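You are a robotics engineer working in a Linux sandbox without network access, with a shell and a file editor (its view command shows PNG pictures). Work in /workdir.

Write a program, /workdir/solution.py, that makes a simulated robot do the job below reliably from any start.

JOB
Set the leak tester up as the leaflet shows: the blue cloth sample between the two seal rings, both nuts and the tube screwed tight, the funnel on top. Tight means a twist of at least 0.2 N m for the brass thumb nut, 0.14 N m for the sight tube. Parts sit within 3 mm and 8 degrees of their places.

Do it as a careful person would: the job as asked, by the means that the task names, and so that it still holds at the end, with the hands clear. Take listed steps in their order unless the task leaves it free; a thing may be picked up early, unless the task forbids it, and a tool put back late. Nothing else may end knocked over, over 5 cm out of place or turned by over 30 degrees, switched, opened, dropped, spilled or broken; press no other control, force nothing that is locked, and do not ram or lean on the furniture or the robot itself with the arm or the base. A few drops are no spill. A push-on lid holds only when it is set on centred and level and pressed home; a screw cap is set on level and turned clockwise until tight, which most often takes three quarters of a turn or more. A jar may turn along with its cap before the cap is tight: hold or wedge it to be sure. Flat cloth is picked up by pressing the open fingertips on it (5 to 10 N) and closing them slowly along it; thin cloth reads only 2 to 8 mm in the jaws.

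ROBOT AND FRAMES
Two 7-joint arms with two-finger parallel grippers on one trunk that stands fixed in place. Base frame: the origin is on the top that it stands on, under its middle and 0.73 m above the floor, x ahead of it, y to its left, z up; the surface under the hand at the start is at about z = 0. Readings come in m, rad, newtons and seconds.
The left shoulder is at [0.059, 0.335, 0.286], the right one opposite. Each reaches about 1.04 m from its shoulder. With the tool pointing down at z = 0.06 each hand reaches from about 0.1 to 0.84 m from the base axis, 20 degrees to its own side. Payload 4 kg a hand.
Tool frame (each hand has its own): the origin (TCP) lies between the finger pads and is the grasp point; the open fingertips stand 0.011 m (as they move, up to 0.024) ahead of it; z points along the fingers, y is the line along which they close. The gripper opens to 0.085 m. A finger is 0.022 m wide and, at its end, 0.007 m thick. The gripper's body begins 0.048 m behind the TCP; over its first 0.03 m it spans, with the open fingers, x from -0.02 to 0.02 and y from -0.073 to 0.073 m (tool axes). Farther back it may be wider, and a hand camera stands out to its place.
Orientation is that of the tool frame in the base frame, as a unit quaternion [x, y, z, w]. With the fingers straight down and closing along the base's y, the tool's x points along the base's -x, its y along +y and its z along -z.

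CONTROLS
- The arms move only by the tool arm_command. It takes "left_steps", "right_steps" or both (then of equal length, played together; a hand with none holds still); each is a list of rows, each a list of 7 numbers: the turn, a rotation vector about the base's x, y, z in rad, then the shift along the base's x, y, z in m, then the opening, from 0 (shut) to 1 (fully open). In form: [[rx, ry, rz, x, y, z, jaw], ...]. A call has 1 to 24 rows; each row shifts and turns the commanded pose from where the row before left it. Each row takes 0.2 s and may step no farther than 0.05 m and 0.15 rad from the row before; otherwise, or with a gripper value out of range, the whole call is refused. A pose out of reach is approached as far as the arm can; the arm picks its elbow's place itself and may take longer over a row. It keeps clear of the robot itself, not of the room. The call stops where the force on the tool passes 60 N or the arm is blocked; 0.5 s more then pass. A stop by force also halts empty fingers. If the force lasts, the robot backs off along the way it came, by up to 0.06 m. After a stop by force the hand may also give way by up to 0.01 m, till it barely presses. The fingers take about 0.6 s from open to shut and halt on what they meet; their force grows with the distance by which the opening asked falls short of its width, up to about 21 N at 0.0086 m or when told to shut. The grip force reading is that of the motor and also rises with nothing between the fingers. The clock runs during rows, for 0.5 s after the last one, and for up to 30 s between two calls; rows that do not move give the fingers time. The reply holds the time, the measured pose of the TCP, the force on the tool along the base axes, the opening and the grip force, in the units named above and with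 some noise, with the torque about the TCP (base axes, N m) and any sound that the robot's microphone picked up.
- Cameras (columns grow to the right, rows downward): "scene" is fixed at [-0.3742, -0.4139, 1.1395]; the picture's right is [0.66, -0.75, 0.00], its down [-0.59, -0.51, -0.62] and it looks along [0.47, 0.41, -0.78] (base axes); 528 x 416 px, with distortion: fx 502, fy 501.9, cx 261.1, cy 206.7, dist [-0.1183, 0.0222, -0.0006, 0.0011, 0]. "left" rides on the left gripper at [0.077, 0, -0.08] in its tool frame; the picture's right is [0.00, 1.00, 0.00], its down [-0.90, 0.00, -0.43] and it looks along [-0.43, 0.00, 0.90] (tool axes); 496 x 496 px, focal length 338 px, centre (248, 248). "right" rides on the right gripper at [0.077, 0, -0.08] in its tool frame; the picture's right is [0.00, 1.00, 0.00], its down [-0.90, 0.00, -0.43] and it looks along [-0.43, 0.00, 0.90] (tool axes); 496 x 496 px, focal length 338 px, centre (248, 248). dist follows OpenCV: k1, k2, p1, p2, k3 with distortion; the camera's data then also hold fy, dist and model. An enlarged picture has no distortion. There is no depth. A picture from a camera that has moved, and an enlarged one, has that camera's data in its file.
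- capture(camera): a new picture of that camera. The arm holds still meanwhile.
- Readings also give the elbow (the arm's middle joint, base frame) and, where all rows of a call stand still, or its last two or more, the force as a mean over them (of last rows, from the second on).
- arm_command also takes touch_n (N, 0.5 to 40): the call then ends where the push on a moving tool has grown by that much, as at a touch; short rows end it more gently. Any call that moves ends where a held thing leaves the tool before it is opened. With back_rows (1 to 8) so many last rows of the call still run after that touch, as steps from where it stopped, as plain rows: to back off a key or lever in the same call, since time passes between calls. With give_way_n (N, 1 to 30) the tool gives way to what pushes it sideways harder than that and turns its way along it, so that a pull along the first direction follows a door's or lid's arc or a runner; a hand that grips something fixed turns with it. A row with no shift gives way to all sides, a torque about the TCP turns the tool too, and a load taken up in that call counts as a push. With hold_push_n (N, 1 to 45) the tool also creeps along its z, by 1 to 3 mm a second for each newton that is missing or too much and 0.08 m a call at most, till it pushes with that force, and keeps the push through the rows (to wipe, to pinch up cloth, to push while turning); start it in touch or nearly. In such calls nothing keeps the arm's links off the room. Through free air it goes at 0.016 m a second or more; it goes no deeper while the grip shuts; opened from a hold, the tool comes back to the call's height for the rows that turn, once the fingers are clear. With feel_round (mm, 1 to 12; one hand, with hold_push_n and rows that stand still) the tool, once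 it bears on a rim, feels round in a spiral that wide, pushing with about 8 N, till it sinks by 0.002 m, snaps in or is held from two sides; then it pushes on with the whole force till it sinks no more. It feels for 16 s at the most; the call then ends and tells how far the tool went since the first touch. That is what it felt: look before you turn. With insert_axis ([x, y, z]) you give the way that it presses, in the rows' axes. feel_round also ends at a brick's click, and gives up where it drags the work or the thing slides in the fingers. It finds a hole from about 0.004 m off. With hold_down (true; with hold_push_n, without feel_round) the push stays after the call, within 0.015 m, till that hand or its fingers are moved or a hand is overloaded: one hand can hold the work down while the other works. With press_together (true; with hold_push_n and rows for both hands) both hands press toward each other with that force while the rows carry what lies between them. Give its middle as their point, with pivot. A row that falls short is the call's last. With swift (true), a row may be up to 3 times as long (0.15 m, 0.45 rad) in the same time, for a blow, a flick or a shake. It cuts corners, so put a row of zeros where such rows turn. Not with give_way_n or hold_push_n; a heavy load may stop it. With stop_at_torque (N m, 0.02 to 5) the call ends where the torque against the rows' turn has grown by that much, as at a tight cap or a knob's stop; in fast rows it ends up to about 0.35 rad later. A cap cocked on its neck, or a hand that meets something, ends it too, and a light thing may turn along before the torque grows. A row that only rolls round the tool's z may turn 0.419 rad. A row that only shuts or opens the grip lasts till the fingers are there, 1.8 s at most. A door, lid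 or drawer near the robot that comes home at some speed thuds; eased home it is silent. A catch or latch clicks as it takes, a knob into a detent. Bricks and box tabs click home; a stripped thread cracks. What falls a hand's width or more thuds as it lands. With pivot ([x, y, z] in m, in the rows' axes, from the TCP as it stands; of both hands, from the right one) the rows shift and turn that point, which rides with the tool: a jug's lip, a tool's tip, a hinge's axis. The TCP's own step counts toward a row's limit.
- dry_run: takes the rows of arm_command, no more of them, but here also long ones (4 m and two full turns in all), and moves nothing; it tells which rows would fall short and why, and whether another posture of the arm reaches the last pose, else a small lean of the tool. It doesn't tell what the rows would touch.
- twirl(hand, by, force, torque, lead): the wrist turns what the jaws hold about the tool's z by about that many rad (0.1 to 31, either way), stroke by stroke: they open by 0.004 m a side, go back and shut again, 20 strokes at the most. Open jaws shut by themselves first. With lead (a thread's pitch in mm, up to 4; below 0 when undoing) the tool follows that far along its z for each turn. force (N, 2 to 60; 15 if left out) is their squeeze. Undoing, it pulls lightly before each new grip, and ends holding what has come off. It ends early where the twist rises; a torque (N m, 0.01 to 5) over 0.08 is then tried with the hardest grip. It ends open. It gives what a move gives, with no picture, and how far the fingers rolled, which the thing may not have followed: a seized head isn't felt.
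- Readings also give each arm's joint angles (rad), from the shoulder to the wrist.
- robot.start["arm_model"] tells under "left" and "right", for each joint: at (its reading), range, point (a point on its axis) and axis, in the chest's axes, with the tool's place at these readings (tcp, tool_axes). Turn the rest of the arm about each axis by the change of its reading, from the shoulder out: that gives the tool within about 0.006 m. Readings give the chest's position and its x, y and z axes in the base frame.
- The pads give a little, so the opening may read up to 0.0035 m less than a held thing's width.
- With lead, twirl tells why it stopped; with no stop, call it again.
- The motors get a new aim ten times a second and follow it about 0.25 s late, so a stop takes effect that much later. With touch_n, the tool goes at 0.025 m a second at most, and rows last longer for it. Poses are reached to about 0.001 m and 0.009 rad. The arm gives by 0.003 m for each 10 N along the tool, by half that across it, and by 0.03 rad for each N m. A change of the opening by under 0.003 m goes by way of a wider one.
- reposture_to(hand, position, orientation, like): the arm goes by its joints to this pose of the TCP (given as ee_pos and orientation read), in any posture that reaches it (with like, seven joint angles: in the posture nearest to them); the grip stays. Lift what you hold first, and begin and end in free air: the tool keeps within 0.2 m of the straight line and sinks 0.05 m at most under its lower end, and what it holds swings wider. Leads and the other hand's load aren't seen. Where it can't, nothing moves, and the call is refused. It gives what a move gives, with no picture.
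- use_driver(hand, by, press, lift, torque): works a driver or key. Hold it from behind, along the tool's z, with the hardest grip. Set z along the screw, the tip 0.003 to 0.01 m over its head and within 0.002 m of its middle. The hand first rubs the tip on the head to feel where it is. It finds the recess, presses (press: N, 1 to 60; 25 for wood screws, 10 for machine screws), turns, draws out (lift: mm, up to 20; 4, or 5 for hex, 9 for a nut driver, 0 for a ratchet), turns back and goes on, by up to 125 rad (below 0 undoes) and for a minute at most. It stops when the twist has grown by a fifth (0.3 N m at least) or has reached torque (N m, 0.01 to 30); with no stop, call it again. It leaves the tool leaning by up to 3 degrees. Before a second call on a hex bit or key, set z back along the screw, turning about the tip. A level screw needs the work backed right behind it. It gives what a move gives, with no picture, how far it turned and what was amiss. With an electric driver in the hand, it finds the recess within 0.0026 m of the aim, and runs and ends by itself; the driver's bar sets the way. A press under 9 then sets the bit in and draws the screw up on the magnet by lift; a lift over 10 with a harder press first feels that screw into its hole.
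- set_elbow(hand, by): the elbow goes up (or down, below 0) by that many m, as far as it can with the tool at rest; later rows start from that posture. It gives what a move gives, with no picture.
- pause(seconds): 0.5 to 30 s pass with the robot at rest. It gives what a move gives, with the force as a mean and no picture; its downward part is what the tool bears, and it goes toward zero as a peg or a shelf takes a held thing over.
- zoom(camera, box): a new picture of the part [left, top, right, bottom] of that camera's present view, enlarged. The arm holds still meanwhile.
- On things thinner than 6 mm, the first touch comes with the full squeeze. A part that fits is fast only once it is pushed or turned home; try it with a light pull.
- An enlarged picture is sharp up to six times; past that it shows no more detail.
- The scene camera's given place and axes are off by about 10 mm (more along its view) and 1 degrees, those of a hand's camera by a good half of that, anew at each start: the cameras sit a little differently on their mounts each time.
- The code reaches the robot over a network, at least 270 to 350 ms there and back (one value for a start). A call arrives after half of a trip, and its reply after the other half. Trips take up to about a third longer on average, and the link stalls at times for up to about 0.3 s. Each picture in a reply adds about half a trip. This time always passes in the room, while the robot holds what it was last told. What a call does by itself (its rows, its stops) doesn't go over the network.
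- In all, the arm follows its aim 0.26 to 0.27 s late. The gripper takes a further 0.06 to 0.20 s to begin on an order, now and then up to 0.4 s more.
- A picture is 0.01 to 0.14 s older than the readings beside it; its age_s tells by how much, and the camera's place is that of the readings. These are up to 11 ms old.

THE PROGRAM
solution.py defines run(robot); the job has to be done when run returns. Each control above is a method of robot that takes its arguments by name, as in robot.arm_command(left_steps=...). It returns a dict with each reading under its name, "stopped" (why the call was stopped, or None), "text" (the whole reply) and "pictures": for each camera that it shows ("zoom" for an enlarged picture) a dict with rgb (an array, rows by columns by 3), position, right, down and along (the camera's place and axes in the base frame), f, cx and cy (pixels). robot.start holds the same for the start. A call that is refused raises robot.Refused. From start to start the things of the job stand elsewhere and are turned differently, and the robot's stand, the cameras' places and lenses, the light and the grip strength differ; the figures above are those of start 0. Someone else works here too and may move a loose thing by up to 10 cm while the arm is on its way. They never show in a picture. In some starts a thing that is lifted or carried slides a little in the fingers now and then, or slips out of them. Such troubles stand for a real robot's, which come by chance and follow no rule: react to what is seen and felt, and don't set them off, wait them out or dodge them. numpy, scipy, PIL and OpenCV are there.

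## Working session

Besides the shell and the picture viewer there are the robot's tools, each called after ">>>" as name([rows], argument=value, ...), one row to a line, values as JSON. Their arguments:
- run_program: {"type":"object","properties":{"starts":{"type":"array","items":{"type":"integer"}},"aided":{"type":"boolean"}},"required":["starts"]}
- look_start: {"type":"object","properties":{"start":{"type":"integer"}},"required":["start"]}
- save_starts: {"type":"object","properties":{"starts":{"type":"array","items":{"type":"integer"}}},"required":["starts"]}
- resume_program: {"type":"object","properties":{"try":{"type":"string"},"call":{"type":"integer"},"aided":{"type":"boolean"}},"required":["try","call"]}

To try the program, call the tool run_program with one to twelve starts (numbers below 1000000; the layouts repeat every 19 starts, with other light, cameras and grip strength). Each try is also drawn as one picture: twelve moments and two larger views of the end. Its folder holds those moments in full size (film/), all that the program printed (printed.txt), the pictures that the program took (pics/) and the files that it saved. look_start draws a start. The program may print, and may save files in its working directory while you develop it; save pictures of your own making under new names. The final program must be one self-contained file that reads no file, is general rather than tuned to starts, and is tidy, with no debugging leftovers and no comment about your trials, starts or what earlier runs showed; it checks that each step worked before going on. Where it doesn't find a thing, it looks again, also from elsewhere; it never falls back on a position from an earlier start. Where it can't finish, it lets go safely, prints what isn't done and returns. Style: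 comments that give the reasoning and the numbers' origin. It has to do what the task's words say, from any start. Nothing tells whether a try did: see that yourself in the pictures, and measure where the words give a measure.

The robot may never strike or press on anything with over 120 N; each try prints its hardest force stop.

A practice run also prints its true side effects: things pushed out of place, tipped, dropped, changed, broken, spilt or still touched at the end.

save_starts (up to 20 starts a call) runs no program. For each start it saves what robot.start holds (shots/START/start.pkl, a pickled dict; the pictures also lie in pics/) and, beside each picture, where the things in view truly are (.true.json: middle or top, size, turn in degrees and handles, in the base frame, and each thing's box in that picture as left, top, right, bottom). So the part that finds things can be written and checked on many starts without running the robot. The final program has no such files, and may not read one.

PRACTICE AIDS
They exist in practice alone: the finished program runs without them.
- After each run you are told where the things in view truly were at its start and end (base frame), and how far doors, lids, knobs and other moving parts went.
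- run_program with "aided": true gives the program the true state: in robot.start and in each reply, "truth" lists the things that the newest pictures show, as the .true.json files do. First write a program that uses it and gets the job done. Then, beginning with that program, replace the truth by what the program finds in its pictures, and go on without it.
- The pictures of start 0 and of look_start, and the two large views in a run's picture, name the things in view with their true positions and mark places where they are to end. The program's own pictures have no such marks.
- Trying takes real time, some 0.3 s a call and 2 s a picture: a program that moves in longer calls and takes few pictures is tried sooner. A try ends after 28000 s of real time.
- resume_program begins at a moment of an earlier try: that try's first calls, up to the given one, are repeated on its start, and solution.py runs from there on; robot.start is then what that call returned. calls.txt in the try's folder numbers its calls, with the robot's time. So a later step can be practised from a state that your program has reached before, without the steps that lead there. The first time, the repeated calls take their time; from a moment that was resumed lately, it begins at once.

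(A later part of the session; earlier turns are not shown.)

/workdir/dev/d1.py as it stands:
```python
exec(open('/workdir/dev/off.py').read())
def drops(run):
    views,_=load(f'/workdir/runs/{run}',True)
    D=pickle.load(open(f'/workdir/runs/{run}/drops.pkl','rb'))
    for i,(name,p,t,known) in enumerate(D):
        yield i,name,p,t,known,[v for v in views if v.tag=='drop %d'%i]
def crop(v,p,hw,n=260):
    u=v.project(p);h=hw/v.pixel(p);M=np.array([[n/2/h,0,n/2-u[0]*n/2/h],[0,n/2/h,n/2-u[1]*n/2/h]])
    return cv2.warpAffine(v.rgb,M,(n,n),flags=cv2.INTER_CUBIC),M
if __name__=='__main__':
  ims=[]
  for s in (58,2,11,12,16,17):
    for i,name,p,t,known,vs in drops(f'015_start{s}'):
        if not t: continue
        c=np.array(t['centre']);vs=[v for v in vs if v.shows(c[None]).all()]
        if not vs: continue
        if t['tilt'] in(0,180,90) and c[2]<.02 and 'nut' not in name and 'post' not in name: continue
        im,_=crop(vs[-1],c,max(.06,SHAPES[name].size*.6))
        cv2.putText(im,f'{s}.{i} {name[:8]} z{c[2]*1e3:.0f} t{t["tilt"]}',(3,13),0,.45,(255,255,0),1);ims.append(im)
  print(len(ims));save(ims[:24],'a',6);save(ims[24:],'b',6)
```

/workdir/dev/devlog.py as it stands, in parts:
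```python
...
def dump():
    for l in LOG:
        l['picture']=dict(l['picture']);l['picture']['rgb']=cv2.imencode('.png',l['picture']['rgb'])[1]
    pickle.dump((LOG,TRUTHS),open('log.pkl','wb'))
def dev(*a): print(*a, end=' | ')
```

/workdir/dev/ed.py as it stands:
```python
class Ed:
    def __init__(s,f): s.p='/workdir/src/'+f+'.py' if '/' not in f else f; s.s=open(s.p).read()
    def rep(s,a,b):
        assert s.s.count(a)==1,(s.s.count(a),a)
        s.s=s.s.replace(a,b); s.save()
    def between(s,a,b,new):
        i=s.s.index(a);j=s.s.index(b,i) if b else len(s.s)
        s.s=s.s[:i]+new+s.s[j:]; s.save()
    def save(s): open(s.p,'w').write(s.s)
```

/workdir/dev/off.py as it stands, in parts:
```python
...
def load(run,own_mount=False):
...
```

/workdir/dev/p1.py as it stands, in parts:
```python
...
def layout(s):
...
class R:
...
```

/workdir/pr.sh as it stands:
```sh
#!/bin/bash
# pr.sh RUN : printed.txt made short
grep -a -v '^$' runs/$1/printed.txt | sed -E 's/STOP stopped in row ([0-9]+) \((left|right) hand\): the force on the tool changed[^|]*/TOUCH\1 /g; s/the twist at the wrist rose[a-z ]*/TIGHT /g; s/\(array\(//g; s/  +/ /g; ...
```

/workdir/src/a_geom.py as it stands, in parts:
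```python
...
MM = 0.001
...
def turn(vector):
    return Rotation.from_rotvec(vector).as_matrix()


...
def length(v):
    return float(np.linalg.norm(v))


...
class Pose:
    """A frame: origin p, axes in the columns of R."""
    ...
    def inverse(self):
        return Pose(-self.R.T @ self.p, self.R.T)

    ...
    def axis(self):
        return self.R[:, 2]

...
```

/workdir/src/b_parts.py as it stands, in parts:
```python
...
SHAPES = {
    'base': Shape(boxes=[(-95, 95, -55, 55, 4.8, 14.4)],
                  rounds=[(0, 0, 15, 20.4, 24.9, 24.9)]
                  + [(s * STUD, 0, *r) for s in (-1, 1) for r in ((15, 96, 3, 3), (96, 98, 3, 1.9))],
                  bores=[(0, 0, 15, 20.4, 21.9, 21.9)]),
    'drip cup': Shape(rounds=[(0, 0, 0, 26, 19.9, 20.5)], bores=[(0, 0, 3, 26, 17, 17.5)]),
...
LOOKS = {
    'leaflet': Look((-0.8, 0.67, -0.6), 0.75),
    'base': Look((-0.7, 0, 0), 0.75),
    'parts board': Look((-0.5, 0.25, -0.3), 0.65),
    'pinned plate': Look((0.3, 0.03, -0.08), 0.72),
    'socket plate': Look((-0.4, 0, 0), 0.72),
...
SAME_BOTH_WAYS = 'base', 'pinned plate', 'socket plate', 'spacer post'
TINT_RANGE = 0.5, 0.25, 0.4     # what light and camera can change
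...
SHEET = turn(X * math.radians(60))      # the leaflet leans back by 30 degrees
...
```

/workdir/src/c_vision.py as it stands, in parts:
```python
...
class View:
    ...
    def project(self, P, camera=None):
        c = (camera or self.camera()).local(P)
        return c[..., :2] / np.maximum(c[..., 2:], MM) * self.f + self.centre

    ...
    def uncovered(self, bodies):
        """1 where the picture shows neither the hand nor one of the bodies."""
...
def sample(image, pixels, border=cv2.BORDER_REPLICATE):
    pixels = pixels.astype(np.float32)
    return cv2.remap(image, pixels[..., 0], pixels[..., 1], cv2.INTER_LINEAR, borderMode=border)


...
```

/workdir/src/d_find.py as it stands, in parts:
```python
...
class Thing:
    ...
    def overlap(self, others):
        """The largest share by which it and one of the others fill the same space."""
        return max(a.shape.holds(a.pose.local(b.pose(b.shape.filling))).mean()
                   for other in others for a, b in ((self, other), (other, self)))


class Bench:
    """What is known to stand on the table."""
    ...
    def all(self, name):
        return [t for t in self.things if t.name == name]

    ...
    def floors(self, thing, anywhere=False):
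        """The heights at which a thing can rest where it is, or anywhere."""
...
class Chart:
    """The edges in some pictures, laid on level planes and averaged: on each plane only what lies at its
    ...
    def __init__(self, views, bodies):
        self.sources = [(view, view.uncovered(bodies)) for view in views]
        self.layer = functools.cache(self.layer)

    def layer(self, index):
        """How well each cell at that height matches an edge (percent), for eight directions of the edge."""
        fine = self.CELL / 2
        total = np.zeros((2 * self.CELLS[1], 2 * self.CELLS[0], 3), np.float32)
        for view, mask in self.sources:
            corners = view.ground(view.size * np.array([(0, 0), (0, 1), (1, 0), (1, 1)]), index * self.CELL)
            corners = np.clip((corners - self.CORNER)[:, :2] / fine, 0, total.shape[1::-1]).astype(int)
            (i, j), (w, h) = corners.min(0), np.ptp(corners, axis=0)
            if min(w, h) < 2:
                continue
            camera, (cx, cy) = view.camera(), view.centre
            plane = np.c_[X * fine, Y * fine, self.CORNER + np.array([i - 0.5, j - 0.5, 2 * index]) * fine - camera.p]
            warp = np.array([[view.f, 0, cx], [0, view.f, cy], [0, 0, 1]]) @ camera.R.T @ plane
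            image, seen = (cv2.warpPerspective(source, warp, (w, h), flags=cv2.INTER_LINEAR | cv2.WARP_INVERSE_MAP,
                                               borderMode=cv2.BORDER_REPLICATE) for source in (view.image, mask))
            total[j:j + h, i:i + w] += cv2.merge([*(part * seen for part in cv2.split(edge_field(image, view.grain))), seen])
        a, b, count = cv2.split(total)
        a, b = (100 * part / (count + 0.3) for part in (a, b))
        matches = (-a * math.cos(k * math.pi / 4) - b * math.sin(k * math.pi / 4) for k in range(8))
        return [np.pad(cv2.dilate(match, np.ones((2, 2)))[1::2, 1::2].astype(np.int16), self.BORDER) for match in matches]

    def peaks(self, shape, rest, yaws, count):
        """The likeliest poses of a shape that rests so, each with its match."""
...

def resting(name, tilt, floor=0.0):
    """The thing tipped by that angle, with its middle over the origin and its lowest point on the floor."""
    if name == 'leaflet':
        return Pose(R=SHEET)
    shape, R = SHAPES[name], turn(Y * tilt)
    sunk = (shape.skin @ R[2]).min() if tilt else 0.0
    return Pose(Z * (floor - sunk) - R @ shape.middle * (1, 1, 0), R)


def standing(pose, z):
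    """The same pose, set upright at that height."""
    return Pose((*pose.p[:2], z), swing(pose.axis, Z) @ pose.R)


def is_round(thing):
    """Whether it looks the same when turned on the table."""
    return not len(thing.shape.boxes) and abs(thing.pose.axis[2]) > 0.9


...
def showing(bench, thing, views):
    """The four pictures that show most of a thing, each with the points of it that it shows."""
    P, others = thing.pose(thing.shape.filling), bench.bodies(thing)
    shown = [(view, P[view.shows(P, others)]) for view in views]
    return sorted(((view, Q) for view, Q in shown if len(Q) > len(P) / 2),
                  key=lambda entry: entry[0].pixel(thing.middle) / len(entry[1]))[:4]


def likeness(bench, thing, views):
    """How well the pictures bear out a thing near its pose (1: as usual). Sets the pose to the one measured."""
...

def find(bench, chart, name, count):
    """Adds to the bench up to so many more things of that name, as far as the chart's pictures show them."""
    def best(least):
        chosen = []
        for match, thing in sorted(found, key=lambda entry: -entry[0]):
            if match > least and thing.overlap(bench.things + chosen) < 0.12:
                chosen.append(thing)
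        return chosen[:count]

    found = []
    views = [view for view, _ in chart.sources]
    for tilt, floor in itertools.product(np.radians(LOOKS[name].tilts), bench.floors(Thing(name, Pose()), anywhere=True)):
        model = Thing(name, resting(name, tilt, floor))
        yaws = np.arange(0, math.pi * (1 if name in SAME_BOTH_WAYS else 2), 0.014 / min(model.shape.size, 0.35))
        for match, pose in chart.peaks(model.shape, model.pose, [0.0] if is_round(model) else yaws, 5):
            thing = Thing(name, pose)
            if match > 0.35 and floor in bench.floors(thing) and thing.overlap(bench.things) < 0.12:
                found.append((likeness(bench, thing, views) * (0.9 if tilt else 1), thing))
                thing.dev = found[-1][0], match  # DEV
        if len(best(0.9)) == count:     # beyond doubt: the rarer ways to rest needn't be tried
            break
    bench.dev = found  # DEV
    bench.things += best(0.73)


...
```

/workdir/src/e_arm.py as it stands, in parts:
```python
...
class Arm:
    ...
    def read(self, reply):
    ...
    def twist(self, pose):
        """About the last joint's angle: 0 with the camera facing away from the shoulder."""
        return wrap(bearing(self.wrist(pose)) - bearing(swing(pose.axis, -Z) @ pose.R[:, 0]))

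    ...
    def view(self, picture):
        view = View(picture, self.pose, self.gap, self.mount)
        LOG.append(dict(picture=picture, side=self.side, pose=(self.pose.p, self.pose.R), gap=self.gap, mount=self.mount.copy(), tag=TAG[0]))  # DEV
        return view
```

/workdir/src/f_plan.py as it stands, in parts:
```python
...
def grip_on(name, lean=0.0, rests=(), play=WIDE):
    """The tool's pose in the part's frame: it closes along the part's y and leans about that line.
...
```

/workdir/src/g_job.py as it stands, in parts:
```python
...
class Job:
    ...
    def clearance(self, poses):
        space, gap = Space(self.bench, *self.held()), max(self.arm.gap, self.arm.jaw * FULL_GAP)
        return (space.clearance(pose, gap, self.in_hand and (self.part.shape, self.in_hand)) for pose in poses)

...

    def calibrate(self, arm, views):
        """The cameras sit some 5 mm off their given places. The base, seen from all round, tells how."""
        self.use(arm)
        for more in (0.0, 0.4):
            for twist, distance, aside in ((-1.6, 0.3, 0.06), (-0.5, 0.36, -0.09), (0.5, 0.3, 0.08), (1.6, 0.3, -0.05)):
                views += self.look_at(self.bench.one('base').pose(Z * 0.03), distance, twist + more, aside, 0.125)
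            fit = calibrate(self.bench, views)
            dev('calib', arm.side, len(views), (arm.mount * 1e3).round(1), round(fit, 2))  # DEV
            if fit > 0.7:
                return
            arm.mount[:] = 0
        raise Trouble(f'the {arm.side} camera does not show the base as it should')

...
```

View /workdir/v/a.png

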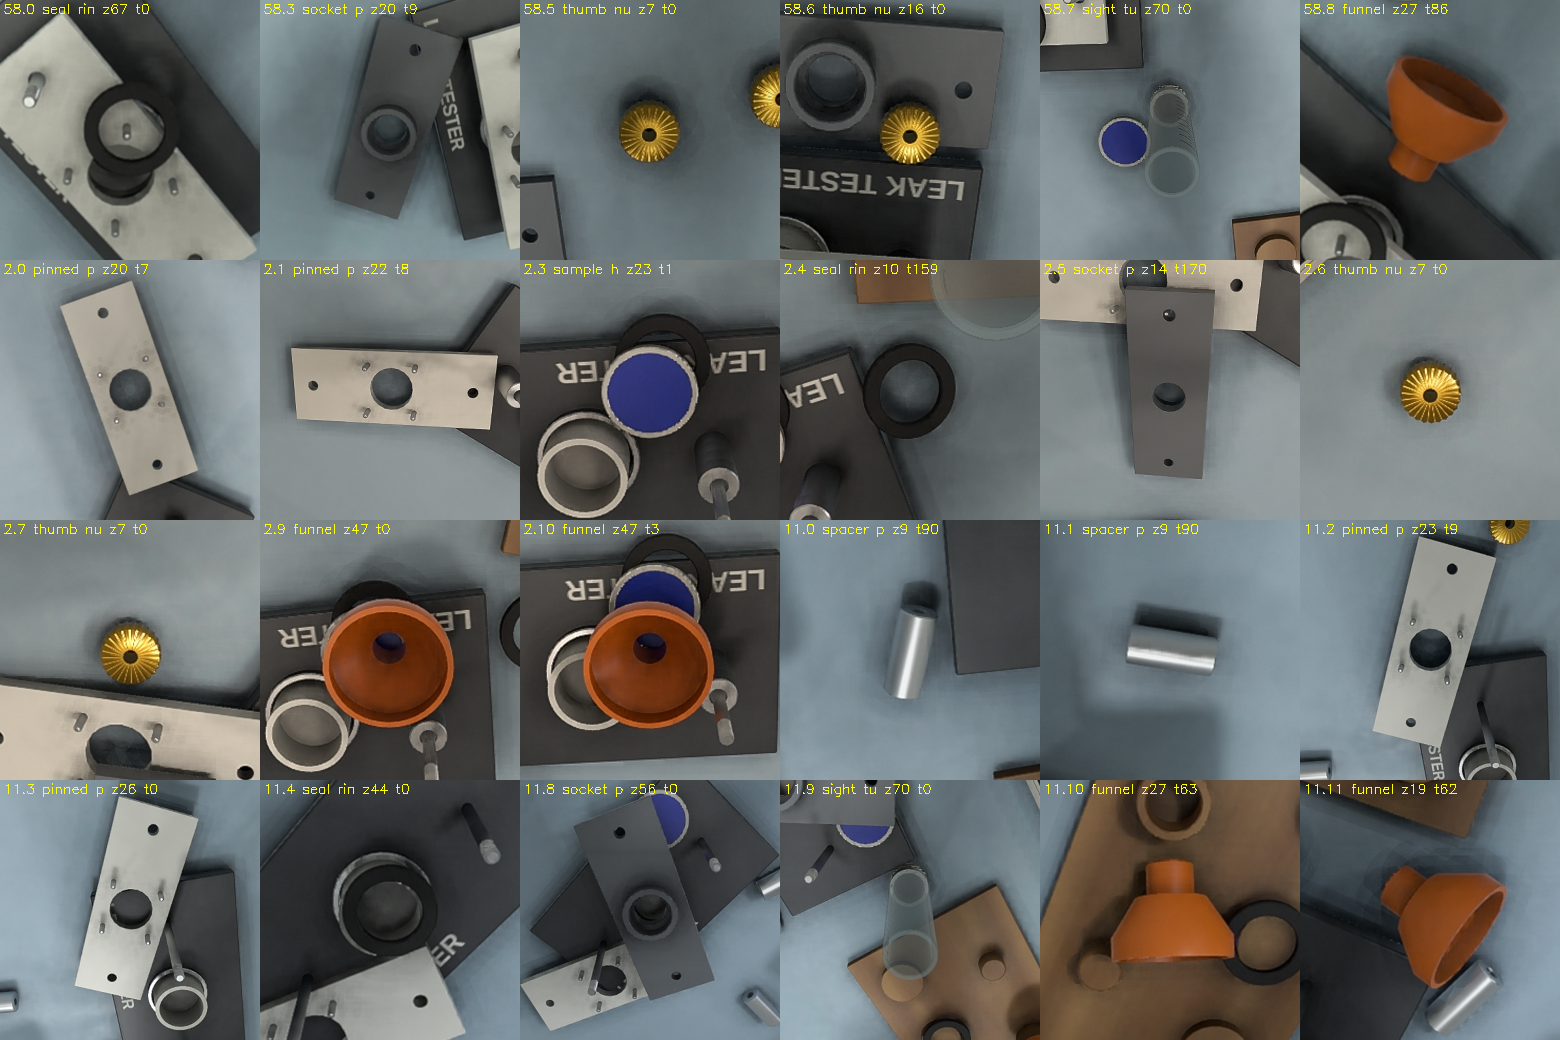

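View /workdir/v/b.png

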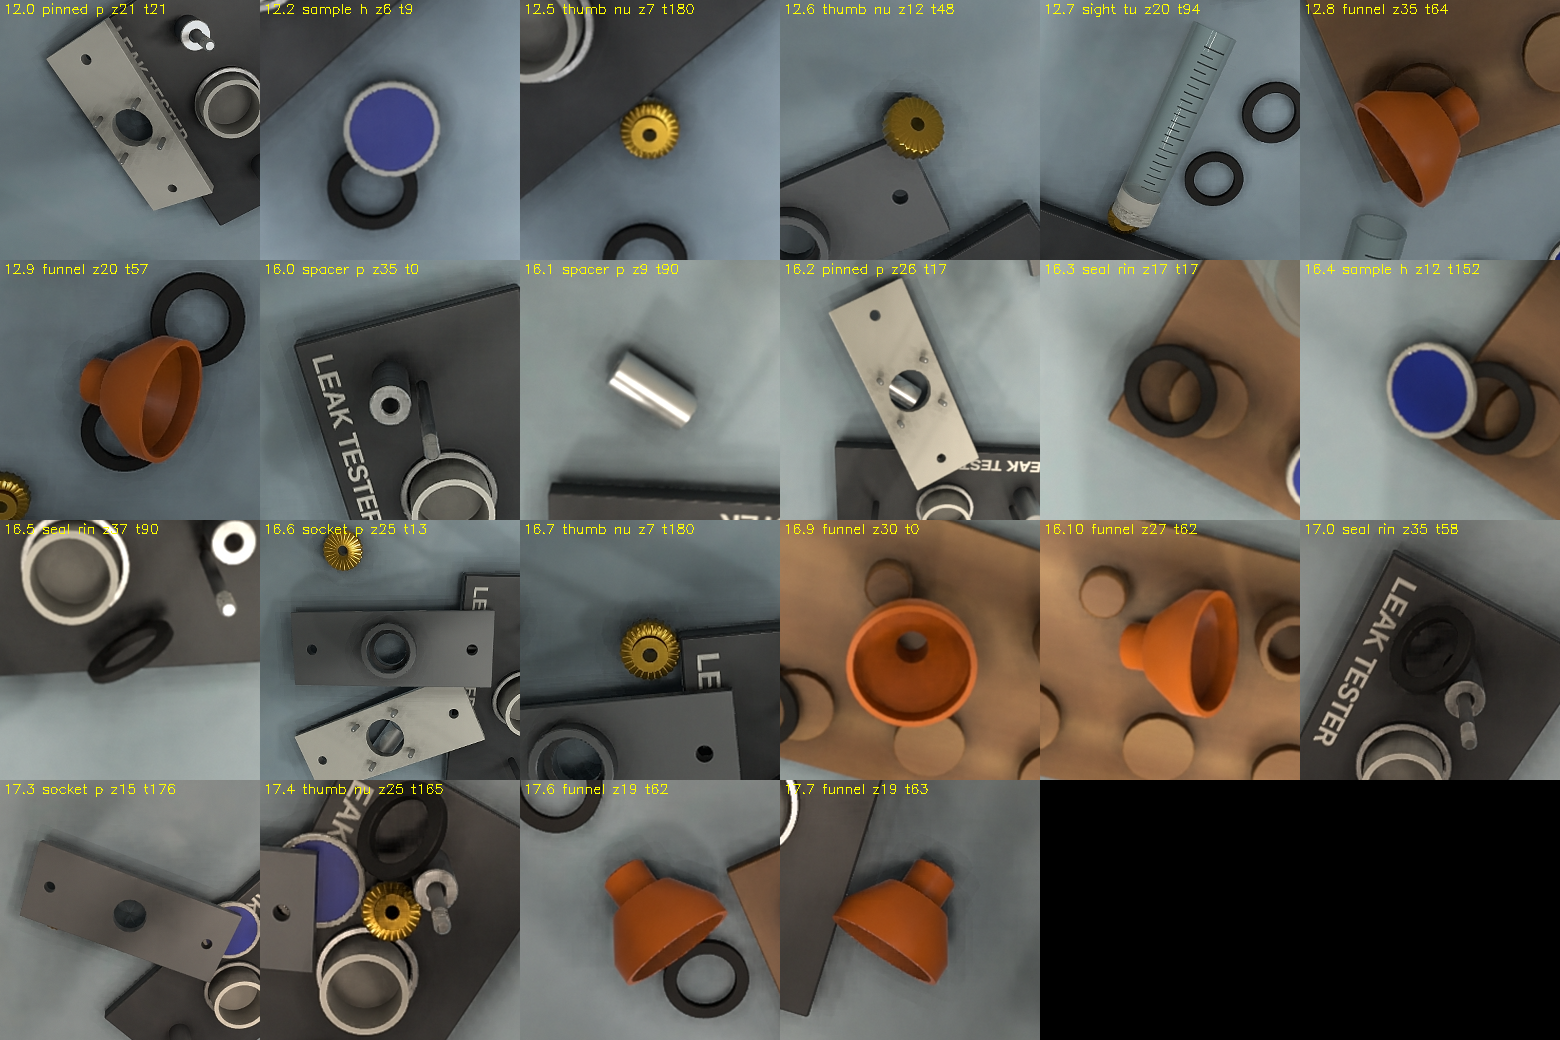

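```bash
cd /workdir && grep -a '^J\|REPOS' runs/015_start58/printed.txt | cut -c1-95 | head -24; grep -ah '^J' runs/015_start*/printed.txt | python3 -c "
import sys,re,numpy as np
for l in sys.stdin:
    a=re.findall(r'\[([^\]]*)\]',l)[:3];p,q,e=[np.array(x.split(),float) for x in a]
    if e[2]<.3: print(l[:100].strip())
" | head -20
```

```text
J left [0.21 0.57 0.3 ] [-0.54 -0.05  0.44  1.93  0.02  1.25  0.98] [-0.02 -0.01  0.42] 
J right [ 0.3  -0.09  0.31] [ 1.   -0.1   0.2   1.98  0.03  1.01 -0.02] [-0.02 -0.03  0.42] 
J right [ 0.4  -0.3   0.31] [ 0.73 -0.13  0.58  1.99  0.09  1.02 -0.08] [-0.04 -0.04  0.42] 
J right [ 0.22 -0.57  0.3 ] [ 0.49 -0.25  1.26  1.94  0.25  1.29  0.69] [-0.08 -0.05  0.41] 
J left [0.32 0.12 0.31] [ 0.2  -0.1  -0.43  1.96 -0.06  1.02  0.1 ] [-0.04  0.01  0.42] 
J left [0.4  0.34 0.31] [-0.12 -0.09 -0.08  1.97 -0.02  1.01  0.04] [-0.05 -0.01  0.42] 
J left [0.32 0.55 0.31] [-0.43 -0.09  0.26  1.97  0.03  1.   -0.02] [-0.04 -0.01  0.42] find ba
J left [0.17 0.17 0.24] [ 0.13 -0.24 -0.66  2.25 -0.17  1.09 -1.18] [-0.1   0.02  0.41] 
J left [0.16 0.   0.29] [ 0.47  0.21 -0.95  1.78  0.18  1.24 -0.85] [ 0.08 -0.04  0.41] 
J left [0.26 0.07 0.23] [-0.02  0.3  -1.16  1.96  0.31  1.07  0.34] [0.12 0.01 0.41] 
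J left [0.13 0.14 0.23] [-0.48  0.4  -2.03  2.23  0.4   1.13  0.96] [0.13 0.08 0.39] calib left
J left [0.21 0.57 0.3 ] [-2.22  0.62 -1.89  1.89  0.58  1.49  0.22] [-0.16  0.18  0.34] 
J right [ 0.26 -0.    0.24] [ 3.06 -0.75  1.61  1.8   0.56  1.28  1.05] [ 0.28 -0.01  0.31] SHO
J right [0.26 0.07 0.29] [ 2.05  0.44  1.44  1.75 -0.65  1.2   0.96] [-0.08  0.17  0.38] 
J right [0.13 0.18 0.23] [ 2.01  0.71  1.08  1.39 -0.63  1.4  -0.1 ] [-0.11  0.26  0.31] 
J right [0.18 0.05 0.23] [ 2.17  0.64  1.46  1.78 -0.65  1.34 -0.83] [-0.13  0.22  0.33] calib 
J right [ 0.32 -0.48  0.31] [ 1.44  0.19  2.22  1.95 -0.19  1.23  0.33] [0.02 0.09 0.41] 
J right [ 0.5  -0.1   0.31] [ 2.8  -0.48  1.94  1.57  0.56  1.17 -0.43] [ 0.18 -0.05  0.38] 
REPOSTURE clock: 152.2
J right [ 0.16 -0.08  0.31] [-0.09 -0.17 -1.06  1.91 -0.16  1.31  0.27] [-0.08  0.    0.41] 
J right [ 0.21 -0.57  0.3 ] [-0.92 -0.04  0.09  1.92  0.    1.25  1.01] [-0.02  0.01  0.42] 
J left [0.16 0.08 0.31] [-0.94  0.12 -2.17  1.92  0.1   1.29 -0.06] [0.02 0.04 0.42] 
J left [0.54 0.19 0.31] [-2.14 -0.49 -1.95  1.53 -0.59  1.21  0.54] [ 0.09 -0.18  0.37] 
J left [0.53 0.48 0.31] [-2.71 -0.53 -1.85  1.52 -0.65  1.26  0.59] [ 0.19 -0.11  0.36] 
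J right [0.25 0.31 0.1 ] [ 1.3   1.04  0.06  0.83 -0.06  1.27 -0.17] [0.1  0.34 0.21] found [-0. -0.
J right [0.2  0.24 0.15] [ 1.35  0.79  0.07  1.18 -0.06  1.17 -0.19] [0.07 0.29 0.29]
J right [0.27 0.18 0.11] [ 1.23  0.86  0.07  1.2  -0.01  1.23 -0.14] [0.11 0.29 0.28] found [-0.   0
J left [ 0.26 -0.27  0.11] [ 1.04  0.98 -0.49  1.    0.43  1.24  0.61] [ 0.18 -0.3   0.23] found [ 0
J right [0.21 0.28 0.23] [ 1.25  0.87 -0.25  0.78  0.19  1.52 -0.67] [0.11 0.3  0.27]
J right [0.43 0.18 0.11] [ 1.05  0.95  0.26  1.01 -0.23  1.21 -0.03] [0.18 0.3  0.25] found [-0.3 -0
J right [0.24 0.21 0.06] [ 1.34  0.87  0.18  1.34 -0.18  0.96 -0.04] [0.09 0.32 0.27] press 13.4 [ 0
J right [0.3  0.23 0.16] [ 1.24  0.82  0.16  1.08 -0.12  1.25 -0.03] [0.11 0.3  0.29] hold [-0.5 -0.
J right [0.3  0.23 0.16] [ 1.22  0.81  0.13  1.11 -0.1   1.21 -0.03] [0.11 0.29 0.29] seated [0.3 0.
J right [0.3  0.29 0.1 ] [ 1.24  1.05  0.11  0.81 -0.1   1.29  0.49] [0.12 0.35 0.21] found [ 0.4 -0
J right [0.37 0.3  0.17] [ 1.13  1.14  0.09  0.37 -0.08  1.62  0.56] [0.17 0.35 0.17]
J left [0.54 0.28 0.1 ] [ 0.63  0.79  0.9   1.68 -0.7   1.03  0.77] [ 0.25 -0.18  0.29] found [-0.1
J left [ 0.37 -0.17  0.14] [ 1.38  0.91  0.79  1.19 -0.62  1.28  0.43] [ 0.07 -0.33  0.26] found [-0
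J left [ 0.39 -0.08  0.12] [ 0.48  0.98  0.22  1.65 -1.3   1.44  2.65] [ 0.32 -0.16  0.23] found [ 0
J right [0.35 0.19 0.29] [ 0.8   0.81 -0.71  0.82  0.5   1.63  0.35] [0.22 0.22 0.29]
J right [0.37 0.22 0.12] [ 1.08  0.92  0.07  1.01 -0.06  1.21  0.02] [0.16 0.3  0.25] found [-0.1  0
J right [0.28 0.28 0.21] [ 1.23  0.91  0.01  0.74 -0.    1.5  -0.01] [0.12 0.32 0.26] find spacer po
J right [0.23 0.4  0.1 ] [ 1.28  1.06 -0.08  0.84 -0.02  0.96  0.3 ] [0.11 0.35 0.21] found [ 0.4 -0
J right [0.25 0.27 0.28] [ 1.2   0.85 -0.19  0.66  0.14  1.64  0.79] [0.12 0.29 0.28]
J right [0.32 0.24 0.28] [ 1.18  0.84  0.11  0.66 -0.09  1.64 -0.8 ] [0.13 0.29 0.28]
```

```bash
cd /workdir && ./pr.sh 015_start2 | grep -a -B3 'no way' | cut -c1-330 | head -24; ./pr.sh 015_start11 | grep -a -B2 'no way' | cut -c1-330
cat > dev/t1.py <<'E'
exec(open('/workdir/dev/p1.py').read().split("if __name__")[0])
views,_=load('/workdir/runs/014_start43',True)
job=Job(R(5));job.bench.things+=layout(5)
vs=[v for v in views if 'spacer' in v.tag]
for v in vs: print(v.i,v.tag,v.tool.p,job.arms[1].twist(v.tool))
arm=job.arm=job.arms[1]
start=vs[1].tool;goal=vs[2].tool
job.part=min(job.bench.all('spacer post'),key=lambda t:length(t.pose.p-start.p));job.in_hand=grip_on('spacer post').inverse();arm.gap=.018;arm.jaw=0
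ends=list(zip((start,goal),job.clearance((start,goal))));print([c for _,c in ends])
for h in (0.07,.13,.19,.25):
    route=arm.route(start,goal,h,0)
    margins=[min(0.018,*(clear-3*MM+0.1*length(pose.p-end.p) for end,clear in ends)) for pose in route]
    print(h,(np.array(list(job.clearance(route)))*1e3).round(),(np.array(margins)*1e3).round())
E
python3 dev/t1.py
```

```text
J left [0.22 0.11 0.16] [0.15 0.26 -0.95 2.22 0.3 0.8 -0.26] [0.11 -0.01 0.41] seated [0.4 0.1] 0.97 | 
296 spacer post right relay cost 3.3 lean 0.3 | 
J left [0.21 0.57 0.3] [-1.1 -0.04 -0.08 1.92 0. 1.26 1.02] [-0.01 -0.02 0.42] 
J right [0.17 0.24 0.12] [1.53 0.99 0.68 1.07 -0.77 1.51 -0.62] [0.02 0.36 0.23] found [-0.4 0.3 0.] z 0.0 [0. -0. 1.] 0.58 | gap 17.9 [0.3 0.2 -0.1] [0.3 0.8 -0.7] | spacer post: the right hand finds no way to [0.18 0.25 0.09]
spacer post: the right hand finds no way to [0.1 0.08 0.09]
spacer post: the right hand finds no way to [0.1 0.18 0.09]
spacer post: the right hand finds no way to [0.12 0.05 0.09]
--
J left [0.27 0.1 0.25] [0.84 0.08 0.01 1.97 -0. 1.09 0.02] [0.03 -0.02 0.42] find funnel [] | 
DROP funnel r 0.04 ([0.252, 0.115, 0.047], 3, [0.023, 0.07]) False
J left [0.21 0.57 0.3] [-0.11 -0.1 0.84 1.94 0.07 1.26 0.93] [-0.04 0. 0.42] 
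 rep [-1. -0. 0.1 1.9 0. 1.3 1.]; 340 right hand finds no way to [0.18 0.25 0.09]; 343 right hand finds no way to [0.1 0.08 0.09]; 346 right hand finds no way to [0.1 0.18 0.09]; 348 right hand finds no way to [0.12 0.05 0.09]; pinned p (20, 7) +; pinned p (22, 8) -; seal rin (18, 180) +; sample h (23, 1) -; seal rin (10, 159) +
J left [0.25 0.07 0.26] [0.59 0.1 -0.38 1.92 0.04 1.12 -0.03] [0.04 -0.02 0.42] find socket plate [] | 
DROP socket plate r 0.01 ([0.233, 0.092, 0.056], 0, [0.046, 0.067]) False
J left [0.21 0.57 0.3] [-0.44 -0.05 0.55 1.93 0.03 1.26 0.98] [-0.02 -0.01 0.42] TROUBLE the right hand finds no way to [0.29 0.28 0.08]
TROUBLE the right hand finds no way to [0.32 0.33 0.08]
--
DROP funnel r 0.11 ([0.179, -0.023, 0.019], 62, [-0.021, 0.06]) True
J left [0.21 0.57 0.3] [-1.39 -0.03 -0.36 1.91 -0.02 1.25 1.03] [-0.01 -0.02 0.42] 
 rep [-1. -0.1 0.2 1.9 0. 1.3 0.]; spacer p (9, 90) +; spacer p (9, 90) +; pinned p (23, 9) +; pinned p (26, 0) +; seal rin (44, 0) -; sample h (18, 0) +; seal rin (19, 0) +; socket p (11, 0) +; socket p (56, 0) -; the right hand finds no way to [0.29 0.2; the right hand finds no way to [0.32 0.3; sight tu (70, 0) +; funnel (27,Traceback (most recent call last):
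  File "/workdir/dev/t1.py", line 1, in <module>
    exec(open('/workdir/dev/p1.py').read().split("if __name__")[0])
    ~~~~^^^^^^^^^^^^^^^^^^^^^^^^^^^^^^^^^^^^^^^^^^^^^^^^^^^^^^^^^^^
  File "<string>", line 2
    exec(open('/workdir/dev/f1.py').read().split("
                                                 ^
SyntaxError: unterminated string literal (detected at line 2)
```

```bash
cd /workdir && python3 - <<'E'
s=open('dev/p1.py').read()
open('dev/pl.py','w').write(s[:s.rindex("if __name__")])
t=open('dev/t1.py').read().split('\n',1)[1]
open('dev/t1.py','w').write("exec(open('/workdir/dev/pl.py').read())\n"+t)
E
python3 dev/t1.py
```

```text
26 pick spacer post [0.26 0.29 0.12] -0.0579613531776948
27 pick spacer post [0.19 0.31 0.1 ] 0.04946642578564475
28 place spacer post [0.25 0.07 0.16] -0.3392280985342415
29 place spacer post [0.25 0.07 0.16] -0.3524197268392788
30 pick spacer post [0.11 0.17 0.12] 1.7300898928804518
31 pick spacer post [0.13 0.24 0.1 ] 1.7068762095183603
32 place spacer post [0.23 0.19 0.16] 0.5608378339730331
33 place spacer post [0.23 0.19 0.16] 0.5622146672248927
[np.float64(0.013949478129992393), np.float64(0.01704659139708113)]
0.07 [14. 30. 55. 32. 11. -8.  9. 38. 44. 18. 17. 17. 17.] [11. 14. 16. 18. 18. 18. 18. 18. 18. 16. 14. 14. 14.]
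0.13 [ 14.  14.  14.  30.  59.  38.  12.   2.  11.  43. 384.  20.  17.  17.  17.] [11. 14. 14. 15. 17. 18. 18. 18. 18. 18. 18. 16. 14. 14. 14.]
0.19 [ 14.  14.  14.  14.  14.  30. 416. 408. 401. 395. 389. 385. 382. 381. 381.  17.  17.  17.] [11. 14. 17. 18. 18. 18. 18. 18. 18. 18. 18. 18. 18. 17. 17. 14. 14. 14.]
0.25 [ 14.  14.  14.  14.  14.  14.  14.  30. 416. 408. 401. 395. 389. 385. 382. 381. 381. 381. 381.  17.  17.  17.] [11. 14. 17. 18. 18. 18. 18. 18. 18. 18. 18. 18. 18. 18. 18. 18. 18. 18. 17. 14. 14. 14.]
```

```bash
cd /workdir && cp -r src old/src_014 && python3 - <<'E'
exec(open('dev/ed.py').read())
e=Ed('d_find')
e.between('def resting(','def standing(','''def resting(name, tilt, floor=0.0, spin=0.0):
    """The thing tipped by that angle, with its middle over the origin and its lowest point on the floor."""
    if name == 'leaflet':
        return Pose(R=SHEET)
    shape, R = SHAPES[name], turn(Y * tilt) @ turn(Z * spin)
    sunk = (shape.skin @ R[2]).min() if tilt else 0.0
    return Pose(Z * (floor - sunk) - R @ shape.middle * (1, 1, 0), R)


''')
e.between('def find(','def calibrate(','''def candidates(bench, chart, name, rest, count):
    """Where the chart suggests a thing that rests so, and there is room for it: (match, thing)."""
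    model = Thing(name, rest)
    half = name in SAME_BOTH_WAYS and (abs(rest.axis[2]) > 0.99 or 'plate' not in name and abs(rest.axis[2]) < 0.01)
    yaws = np.arange(0, math.pi * (1 if half else 2), 0.014 / min(model.shape.size, 0.35))
    found = [(match, Thing(name, pose)) for match, pose in chart.peaks(model.shape, rest, [0.0] if is_round(model) else yaws, count)]
    return [(match, thing) for match, thing in found if match > 0.35 and thing.overlap(bench.things) < 0.12]


def choose(bench, found, least, count):
    chosen = []
    for match, thing in sorted(found, key=lambda entry: -entry[0]):
        if match > least and thing.overlap(bench.things + chosen) < 0.12:
            chosen.append(thing)
    return chosen[:count]


def find(bench, chart, name, count):
    """Adds to the bench up to so many more things of that name, as far as the chart's pictures show them."""
    found = []
    for tilt, floor in itertools.product(np.radians(LOOKS[name].tilts), bench.floors(Thing(name, Pose()), anywhere=True)):
        for match, thing in candidates(bench, chart, name, resting(name, tilt, floor), 5):
            if floor in bench.floors(thing):
                found.append((likeness(bench, thing, chart.views) * (0.9 if tilt else 1), thing))
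                thing.dev = found[-1][0], match  # DEV
        if len(choose(bench, found, 0.9, count)) == count:      # beyond doubt: the rarer ways to rest needn't be tried
            break
    bench.dev = found  # DEV
    bench.things += choose(bench, found, 0.73, count)


''')
e.rep('''        self.sources = [(view, view.uncovered(bodies)) for view in views]
''','''        self.views, self.masks = views, [view.uncovered(bodies) for view in views]
''')
e.rep('for view, mask in self.sources:','for view, mask in zip(self.views, self.masks):')
E
cat > dev/d2.py <<'E'
# current find on the drop data
exec(open('/workdir/dev/off.py').read())
exec(open('/workdir/dev/d1.py').read().split('\n',1)[1].split('if __name')[0])
def cases(sel=None):
  for s in (58,2,11,12,16,17):
    if sel and not any(x.split('.')[0]==str(s) for x in sel): continue
    for i,name,p,t,known,vs in drops(f'015_start{s}'):
        if not t or (sel and f'{s}.{i}' not in sel and str(s) not in sel): continue
        b=Bench([])
        for n,pp,R,f in known:
            th=Thing(n,Pose(pp,R));th.fitted=f;b.things.append(th)
        yield f'{s}.{i}',name,t,b,vs[:-1] if vs[-1].f>400 else vs,vs
def chart_of(b,vs): return Chart(vs,[(t.shape,t.pose) for t in b.things if t.name in('leaflet','column')])
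def tl(th): return np.degrees(np.arccos(np.clip(th.pose.axis[2],-1,1)))
if __name__=='__main__':
  for key,name,t,b,vs,allv in cases(sys.argv[1:]):
    t0=time.time();n=len(b.things);find(b,chart_of(b,vs),name,1)
    o=f'{key} {name} z{t["centre"][2]*1e3:.0f} t{t["tilt"]} views {len(vs)}:'
    for th in b.things[n:]: o+=f' err {((th.middle-t["centre"])*1e3).round()} tilt {tl(th):.0f} like {th.dev[0]:.2f} chart {th.dev[1]:.2f}'
    if len(b.things)==n: o+=' NONE '+str([(round(m,2),round(length(th.middle-t['centre'])*1e3)) for m,th in sorted(b.dev,key=lambda e:-e[0])[:2]])
    print(o,'%.0fs'%(time.time()-t0),flush=True)
E
export OMP_NUM_THREADS=1; (python3 dev/d2.py 58 2 11 > /tmp/a.txt 2>&1 &) ; python3 dev/d2.py 12 16 17 > /tmp/b.txt 2>&1; sleep 15; cat /tmp/a.txt /tmp/b.txt
```

```text
58.0 seal ring z67 t0 views 2: err [-0. -1. -0.] tilt 0 like 0.82 chart 0.68 2s
58.1 sample hoop z3 t0 views 2: err [-0.  0. -0.] tilt 0 like 1.13 chart 0.83 1s
58.2 seal ring z3 t180 views 2: err [ 0. -1. -0.] tilt 0 like 1.03 chart 0.80 1s
58.3 socket plate z20 t9 views 2: NONE [(np.float64(0.68), 10)] 4s
58.4 socket plate z11 t0 views 2: err [ 1.  0. -1.] tilt 0 like 0.93 chart 0.70 2s
58.5 thumb nut z7 t0 views 2: err [-0.  1. -0.] tilt 0 like 1.04 chart 0.71 1s
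58.6 thumb nut z16 t0 views 2: err [-1. -0. -0.] tilt 0 like 1.06 chart 0.75 1s
58.7 sight tube z70 t0 views 2: err [0. 0. 0.] tilt 0 like 1.01 chart 0.63 1s
58.8 funnel z27 t86 views 2: NONE [(np.float64(0.52), 8), (np.float64(0.41), 19)] 11s
2.0 pinned plate z20 t7 views 2: err [  0.   0. -10.] tilt 0 like 1.11 chart 0.65 2s
2.1 pinned plate z22 t8 views 2: NONE [] 3s
2.2 seal ring z18 t180 views 2: err [ 0. -0. -0.] tilt 0 like 0.80 chart 0.66 2s
2.3 sample hoop z23 t1 views 2: NONE [(0.0, 56), (0.0, 214)] 1s
2.4 seal ring z10 t159 views 2: err [ 1.  2. -7.] tilt 0 like 0.87 chart 0.71 2s
2.5 socket plate z14 t170 views 2: NONE [(0.0, 77)] 4s
2.6 thumb nut z7 t0 views 2: err [ 0. -0. -0.] tilt 0 like 1.08 chart 0.73 1s
2.7 thumb nut z7 t0 views 2: NONE [(np.float64(0.61), 41), (np.float64(0.4), 33)] 5s
2.8 sight tube z15 t90 views 2: NONE [(np.float64(0.57), 280), (np.float64(0.42), 167)] 8s
2.9 funnel z47 t0 views 2: err [0. 0. 1.] tilt 0 like 1.36 chart 0.71 2s
2.10 funnel z47 t3 views 2: NONE [(np.float64(0.42), 26), (np.float64(0.41), 11)] 8s
11.0 spacer post z9 t90 views 2: NONE [(np.float64(0.68), 1), (np.float64(0.34), 115)] 3s
11.1 spacer post z9 t90 views 2: err [ 1. -1. -0.] tilt 90 like 0.73 chart 0.61 3s
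11.2 pinned plate z23 t9 views 2: NONE [(np.float64(0.7), 8)] 4s
11.3 pinned plate z26 t0 views 2: err [-0. -1. -0.] tilt 0 like 1.08 chart 0.59 3s
11.4 seal ring z44 t0 views 2: NONE [(0.0, 207), (0.0, 268)] 1s
11.5 sample hoop z18 t0 views 2: err [-0.  0. -0.] tilt 0 like 1.16 chart 0.84 1s
11.6 seal ring z19 t0 views 2: err [ 0.  0. -0.] tilt 0 like 0.87 chart 0.73 2s
11.7 socket plate z11 t0 views 2: err [-0. -1. -1.] tilt 0 like 0.89 chart 0.63 5s
11.8 socket plate z56 t0 views 2: NONE [(np.float64(0.58), 92)] 5s
11.9 sight tube z70 t0 views 2: err [-0. -0.  0.] tilt 0 like 0.98 chart 0.60 1s
11.10 funnel z27 t63 views 2: err [-0.  0.  1.] tilt 63 like 0.88 chart 0.50 12s
11.11 funnel z19 t62 views 2: err [-1.  0.  1.] tilt 63 like 0.80 chart 0.47 13s
12.0 pinned plate z21 t21 views 2: NONE [] 3s
12.1 seal ring z3 t180 views 2: err [ 0. -0. -0.] tilt 0 like 1.06 chart 0.82 1s
12.2 sample hoop z6 t9 views 2: NONE [(0.0, 191), (0.0, 289)] 1s
12.3 seal ring z3 t180 views 2: err [ 0. -0. -0.] tilt 0 like 1.06 chart 0.83 1s
12.4 socket plate z11 t0 views 2: err [-0.  1. -1.] tilt 0 like 0.97 chart 0.70 2s
12.5 thumb nut z7 t180 views 2: err [-0.  1. -0.] tilt 0 like 0.98 chart 0.66 1s
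12.6 thumb nut z12 t48 views 2: err [ 2. -3. -5.] tilt 0 like 0.83 chart 0.66 5s
12.7 sight tube z20 t94 views 2: NONE [(np.float64(0.5), 214), (np.float64(0.47), 253)] 7s
12.8 funnel z35 t64 views 2: err [ 0.  1. -0.] tilt 65 like 0.83 chart 0.51 13s
12.9 funnel z20 t57 views 2: err [-0. -0.  1.] tilt 57 like 0.94 chart 0.52 4s
16.0 spacer post z35 t0 views 2: NONE [(np.float64(0.39), 41), (np.float64(0.37), 213)] 4s
16.1 spacer post z9 t90 views 2: NONE [(np.float64(0.72), 2), (np.float64(0.57), 122)] 5s
16.2 pinned plate z26 t17 views 2: NONE [(0.0, 177)] 4s
16.3 seal ring z17 t17 views 2: err [-0.  1.  2.] tilt 0 like 0.82 chart 0.70 2s
16.4 sample hoop z12 t152 views 2: NONE [(0.0, 293), (0.0, 111)] 1s
16.5 seal ring z37 t90 views 2: NONE [(0.0, 203), (0.0, 53)] 1s
16.6 socket plate z25 t13 views 2: NONE [(np.float64(0.63), 15), (np.float64(0.4), 76)] 5s
16.7 thumb nut z7 t180 views 2: err [ 1.  0. -0.] tilt 0 like 1.00 chart 0.69 1s
16.8 sight tube z15 t90 views 2: err [-0. -0.  0.] tilt 90 like 0.93 chart 0.61 4s
16.9 funnel z30 t0 views 2: err [ 0. -0.  0.] tilt 0 like 1.32 chart 0.80 1s
16.10 funnel z27 t62 views 2: NONE [(np.float64(0.71), 1), (np.float64(0.71), 1)] 11s
17.0 seal ring z35 t58 views 2: NONE [(0.0, 172), (0.0, 87)] 1s
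17.1 sample hoop z18 t180 views 2: err [-0.  0. -0.] tilt 0 like 1.08 chart 0.80 1s
17.2 seal ring z3 t0 views 2: err [-0.  0. -0.] tilt 0 like 1.07 chart 0.82 1s
17.3 socket plate z15 t176 views 2: NONE [] 3s
17.4 thumb nut z25 t165 views 2: NONE [(np.float64(0.67), 4), (np.float64(0.66), 3)] 4s
17.5 sight tube z15 t90 views 2: err [-0.  0.  0.] tilt 90 like 0.87 chart 0.50 7s
17.6 funnel z19 t62 views 2: NONE [(np.float64(0.72), 1), (np.float64(0.48), 20)] 9s
17.7 funnel z19 t63 views 2: err [-0.  1.  1.] tilt 63 like 0.84 chart 0.47 11s
```

```bash
cd /workdir && cat > dev/d3.py <<'E'
exec(open('/workdir/dev/d2.py').read().split('if __name__==')[0].replace("split('if __name')","split('if __'+'name')"))
def tumbled(name):
    shape=SHAPES[name];sym=name in('seal ring','sample hoop','spacer post')
    for tilt in np.radians(np.arange(0,91 if sym else 181,18)):
        for spin in np.arange(4 if 'plate' in name and math.sin(tilt)>.1 else 1)*math.pi/4:
            for floor in np.arange(0,0.095,0.015 if 'plate' in name or 'tube' in name else .0075):
                yield resting(name,tilt,floor,spin)
def tinted(bench,thing,views):
    shown=showing(bench,thing,views)
    tints=[np.median(sample(view.tints,view.project(Q)[None])[0],0) for view,Q in shown]
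    return sum((abs(tint-LOOKS[thing.name].tint)<TINT_RANGE).all() for tint in tints)>=max(len(shown)/2,1)
def candidates(bench, chart, name, rest, count):
    model = Thing(name, rest)
    half = name in SAME_BOTH_WAYS and (abs(rest.axis[2]) > 0.99 or 'plate' not in name and abs(rest.axis[2]) < 0.01)
    yaws = np.arange(0, math.pi * (1 if half else 2), 0.014 / min(model.shape.size, 0.35))
    found = [(match, Thing(name, pose)) for match, pose in chart.peaks(model.shape, rest, [0.0] if not len(model.shape.boxes) and abs(rest.axis[2])>.99 else yaws, count)]
    return [(match, thing) for match, thing in found if match > 0.3]
if __name__=='__main__':
  for key,name,t,b,vs,allv in cases(sys.argv[1:]):
    t0=time.time();ch=chart_of(b,vs)
    C=sorted((c for rest in tumbled(name) for c in candidates(b,ch,name,rest,4)),key=lambda c:-c[0])
    pickle.dump([(m,th.pose.p,th.pose.R) for m,th in C],open(f'/tmp/cand_{key}.pkl','wb'))
    print(key,name,len(C),'%.0fs'%(time.time()-t0),flush=True)
E
export OMP_NUM_THREADS=1; (timeout 570 python3 dev/d3.py 58 2 11 > /tmp/a.txt 2>&1 &) ; timeout 570 python3 dev/d3.py 12 16 17 > /tmp/b.txt 2>&1; cat /tmp/a.txt /tmp/b.txt | tr '\n' ';'
```

```text
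58.0 seal ring 303 22s;58.1 sample hoop 312 31s;58.2 seal ring 312 23s;Traceback (most recent call last):;  File "/workdir/dev/d3.py", line 21, in <module>;    C=sorted((c for rest in tumbled(name) for c in candidates(b,ch,name,rest,4)),key=lambda c:-c[0]);  File "/workdir/dev/d3.py", line 21, in <genexpr>;    C=sorted((c for rest in tumbled(name) for c in candidates(b,ch,name,rest,4)),key=lambda c:-c[0]);                                                   ~~~~~~~~~~^^^^^^^^^^^^^^^^^^;  File "/workdir/dev/d3.py", line 16, in candidates;    found = [(match, Thing(name, pose)) for match, pose in chart.peaks(model.shape, rest, [0.0] if not len(model.shape.boxes) and abs(rest.axis[2])>.99 else yaws, count)];                                                           ~~~~~~~~~~~^^^^^^^^^^^^^^^^^^^^^^^^^^^^^^^^^^^^^^^^^^^^^^^^^^^^^^^^^^^^^^^^^^^^^^^^^^^^^^^^^^^^^^^^^^^^^^^^^^^;  File "src/d_find.py", line 109, in peaks;    found.append((score / len(P) / 100, level(*self.CORNER + np.array([i, j, 0]) * self.CELL, yaws[best_yaw[j, i]]) * rest));                  ~~~~~~^~~~~~~~;ZeroDivisionError: float division by zero;12.0 pinned plate 492 247s;12.1 seal ring 312 20s;12.2 sample hoop 312 23s;12.3 seal ring 312 19s;Traceback (most recent call last):;  File "/workdir/dev/d3.py", line 21, in <module>;    C=sorted((c for rest in tumbled(name) for c in candidates(b,ch,name,rest,4)),key=lambda c:-c[0]);  File "/workdir/dev/d3.py", line 21, in <genexpr>;    C=sorted((c for rest in tumbled(name) for c in candidates(b,ch,name,rest,4)),key=lambda c:-c[0]);                                                   ~~~~~~~~~~^^^^^^^^^^^^^^^^^^;  File "/workdir/dev/d3.py", line 16, in candidates;    found = [(match, Thing(name, pose)) for match, pose in chart.peaks(model.shape, rest, [0.0] if not len(model.shape.boxes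) and abs(rest.axis[2])>.99 else yaws, count)];                                                           ~~~~~~~~~~~^^^^^^^^^^^^^^^^^^^^^^^^^^^^^^^^^^^^^^^^^^^^^^^^^^^^^^^^^^^^^^^^^^^^^^^^^^^^^^^^^^^^^^^^^^^^^^^^^^^;  File "src/d_find.py", line 109, in peaks;    found.append((score / len(P) / 100, level(*self.CORNER + np.array([i, j, 0]) * self.CELL, yaws[best_yaw[j, i]]) * rest));                  ~~~~~~^~~~~~~~;ZeroDivisionError: float division by zero;
```

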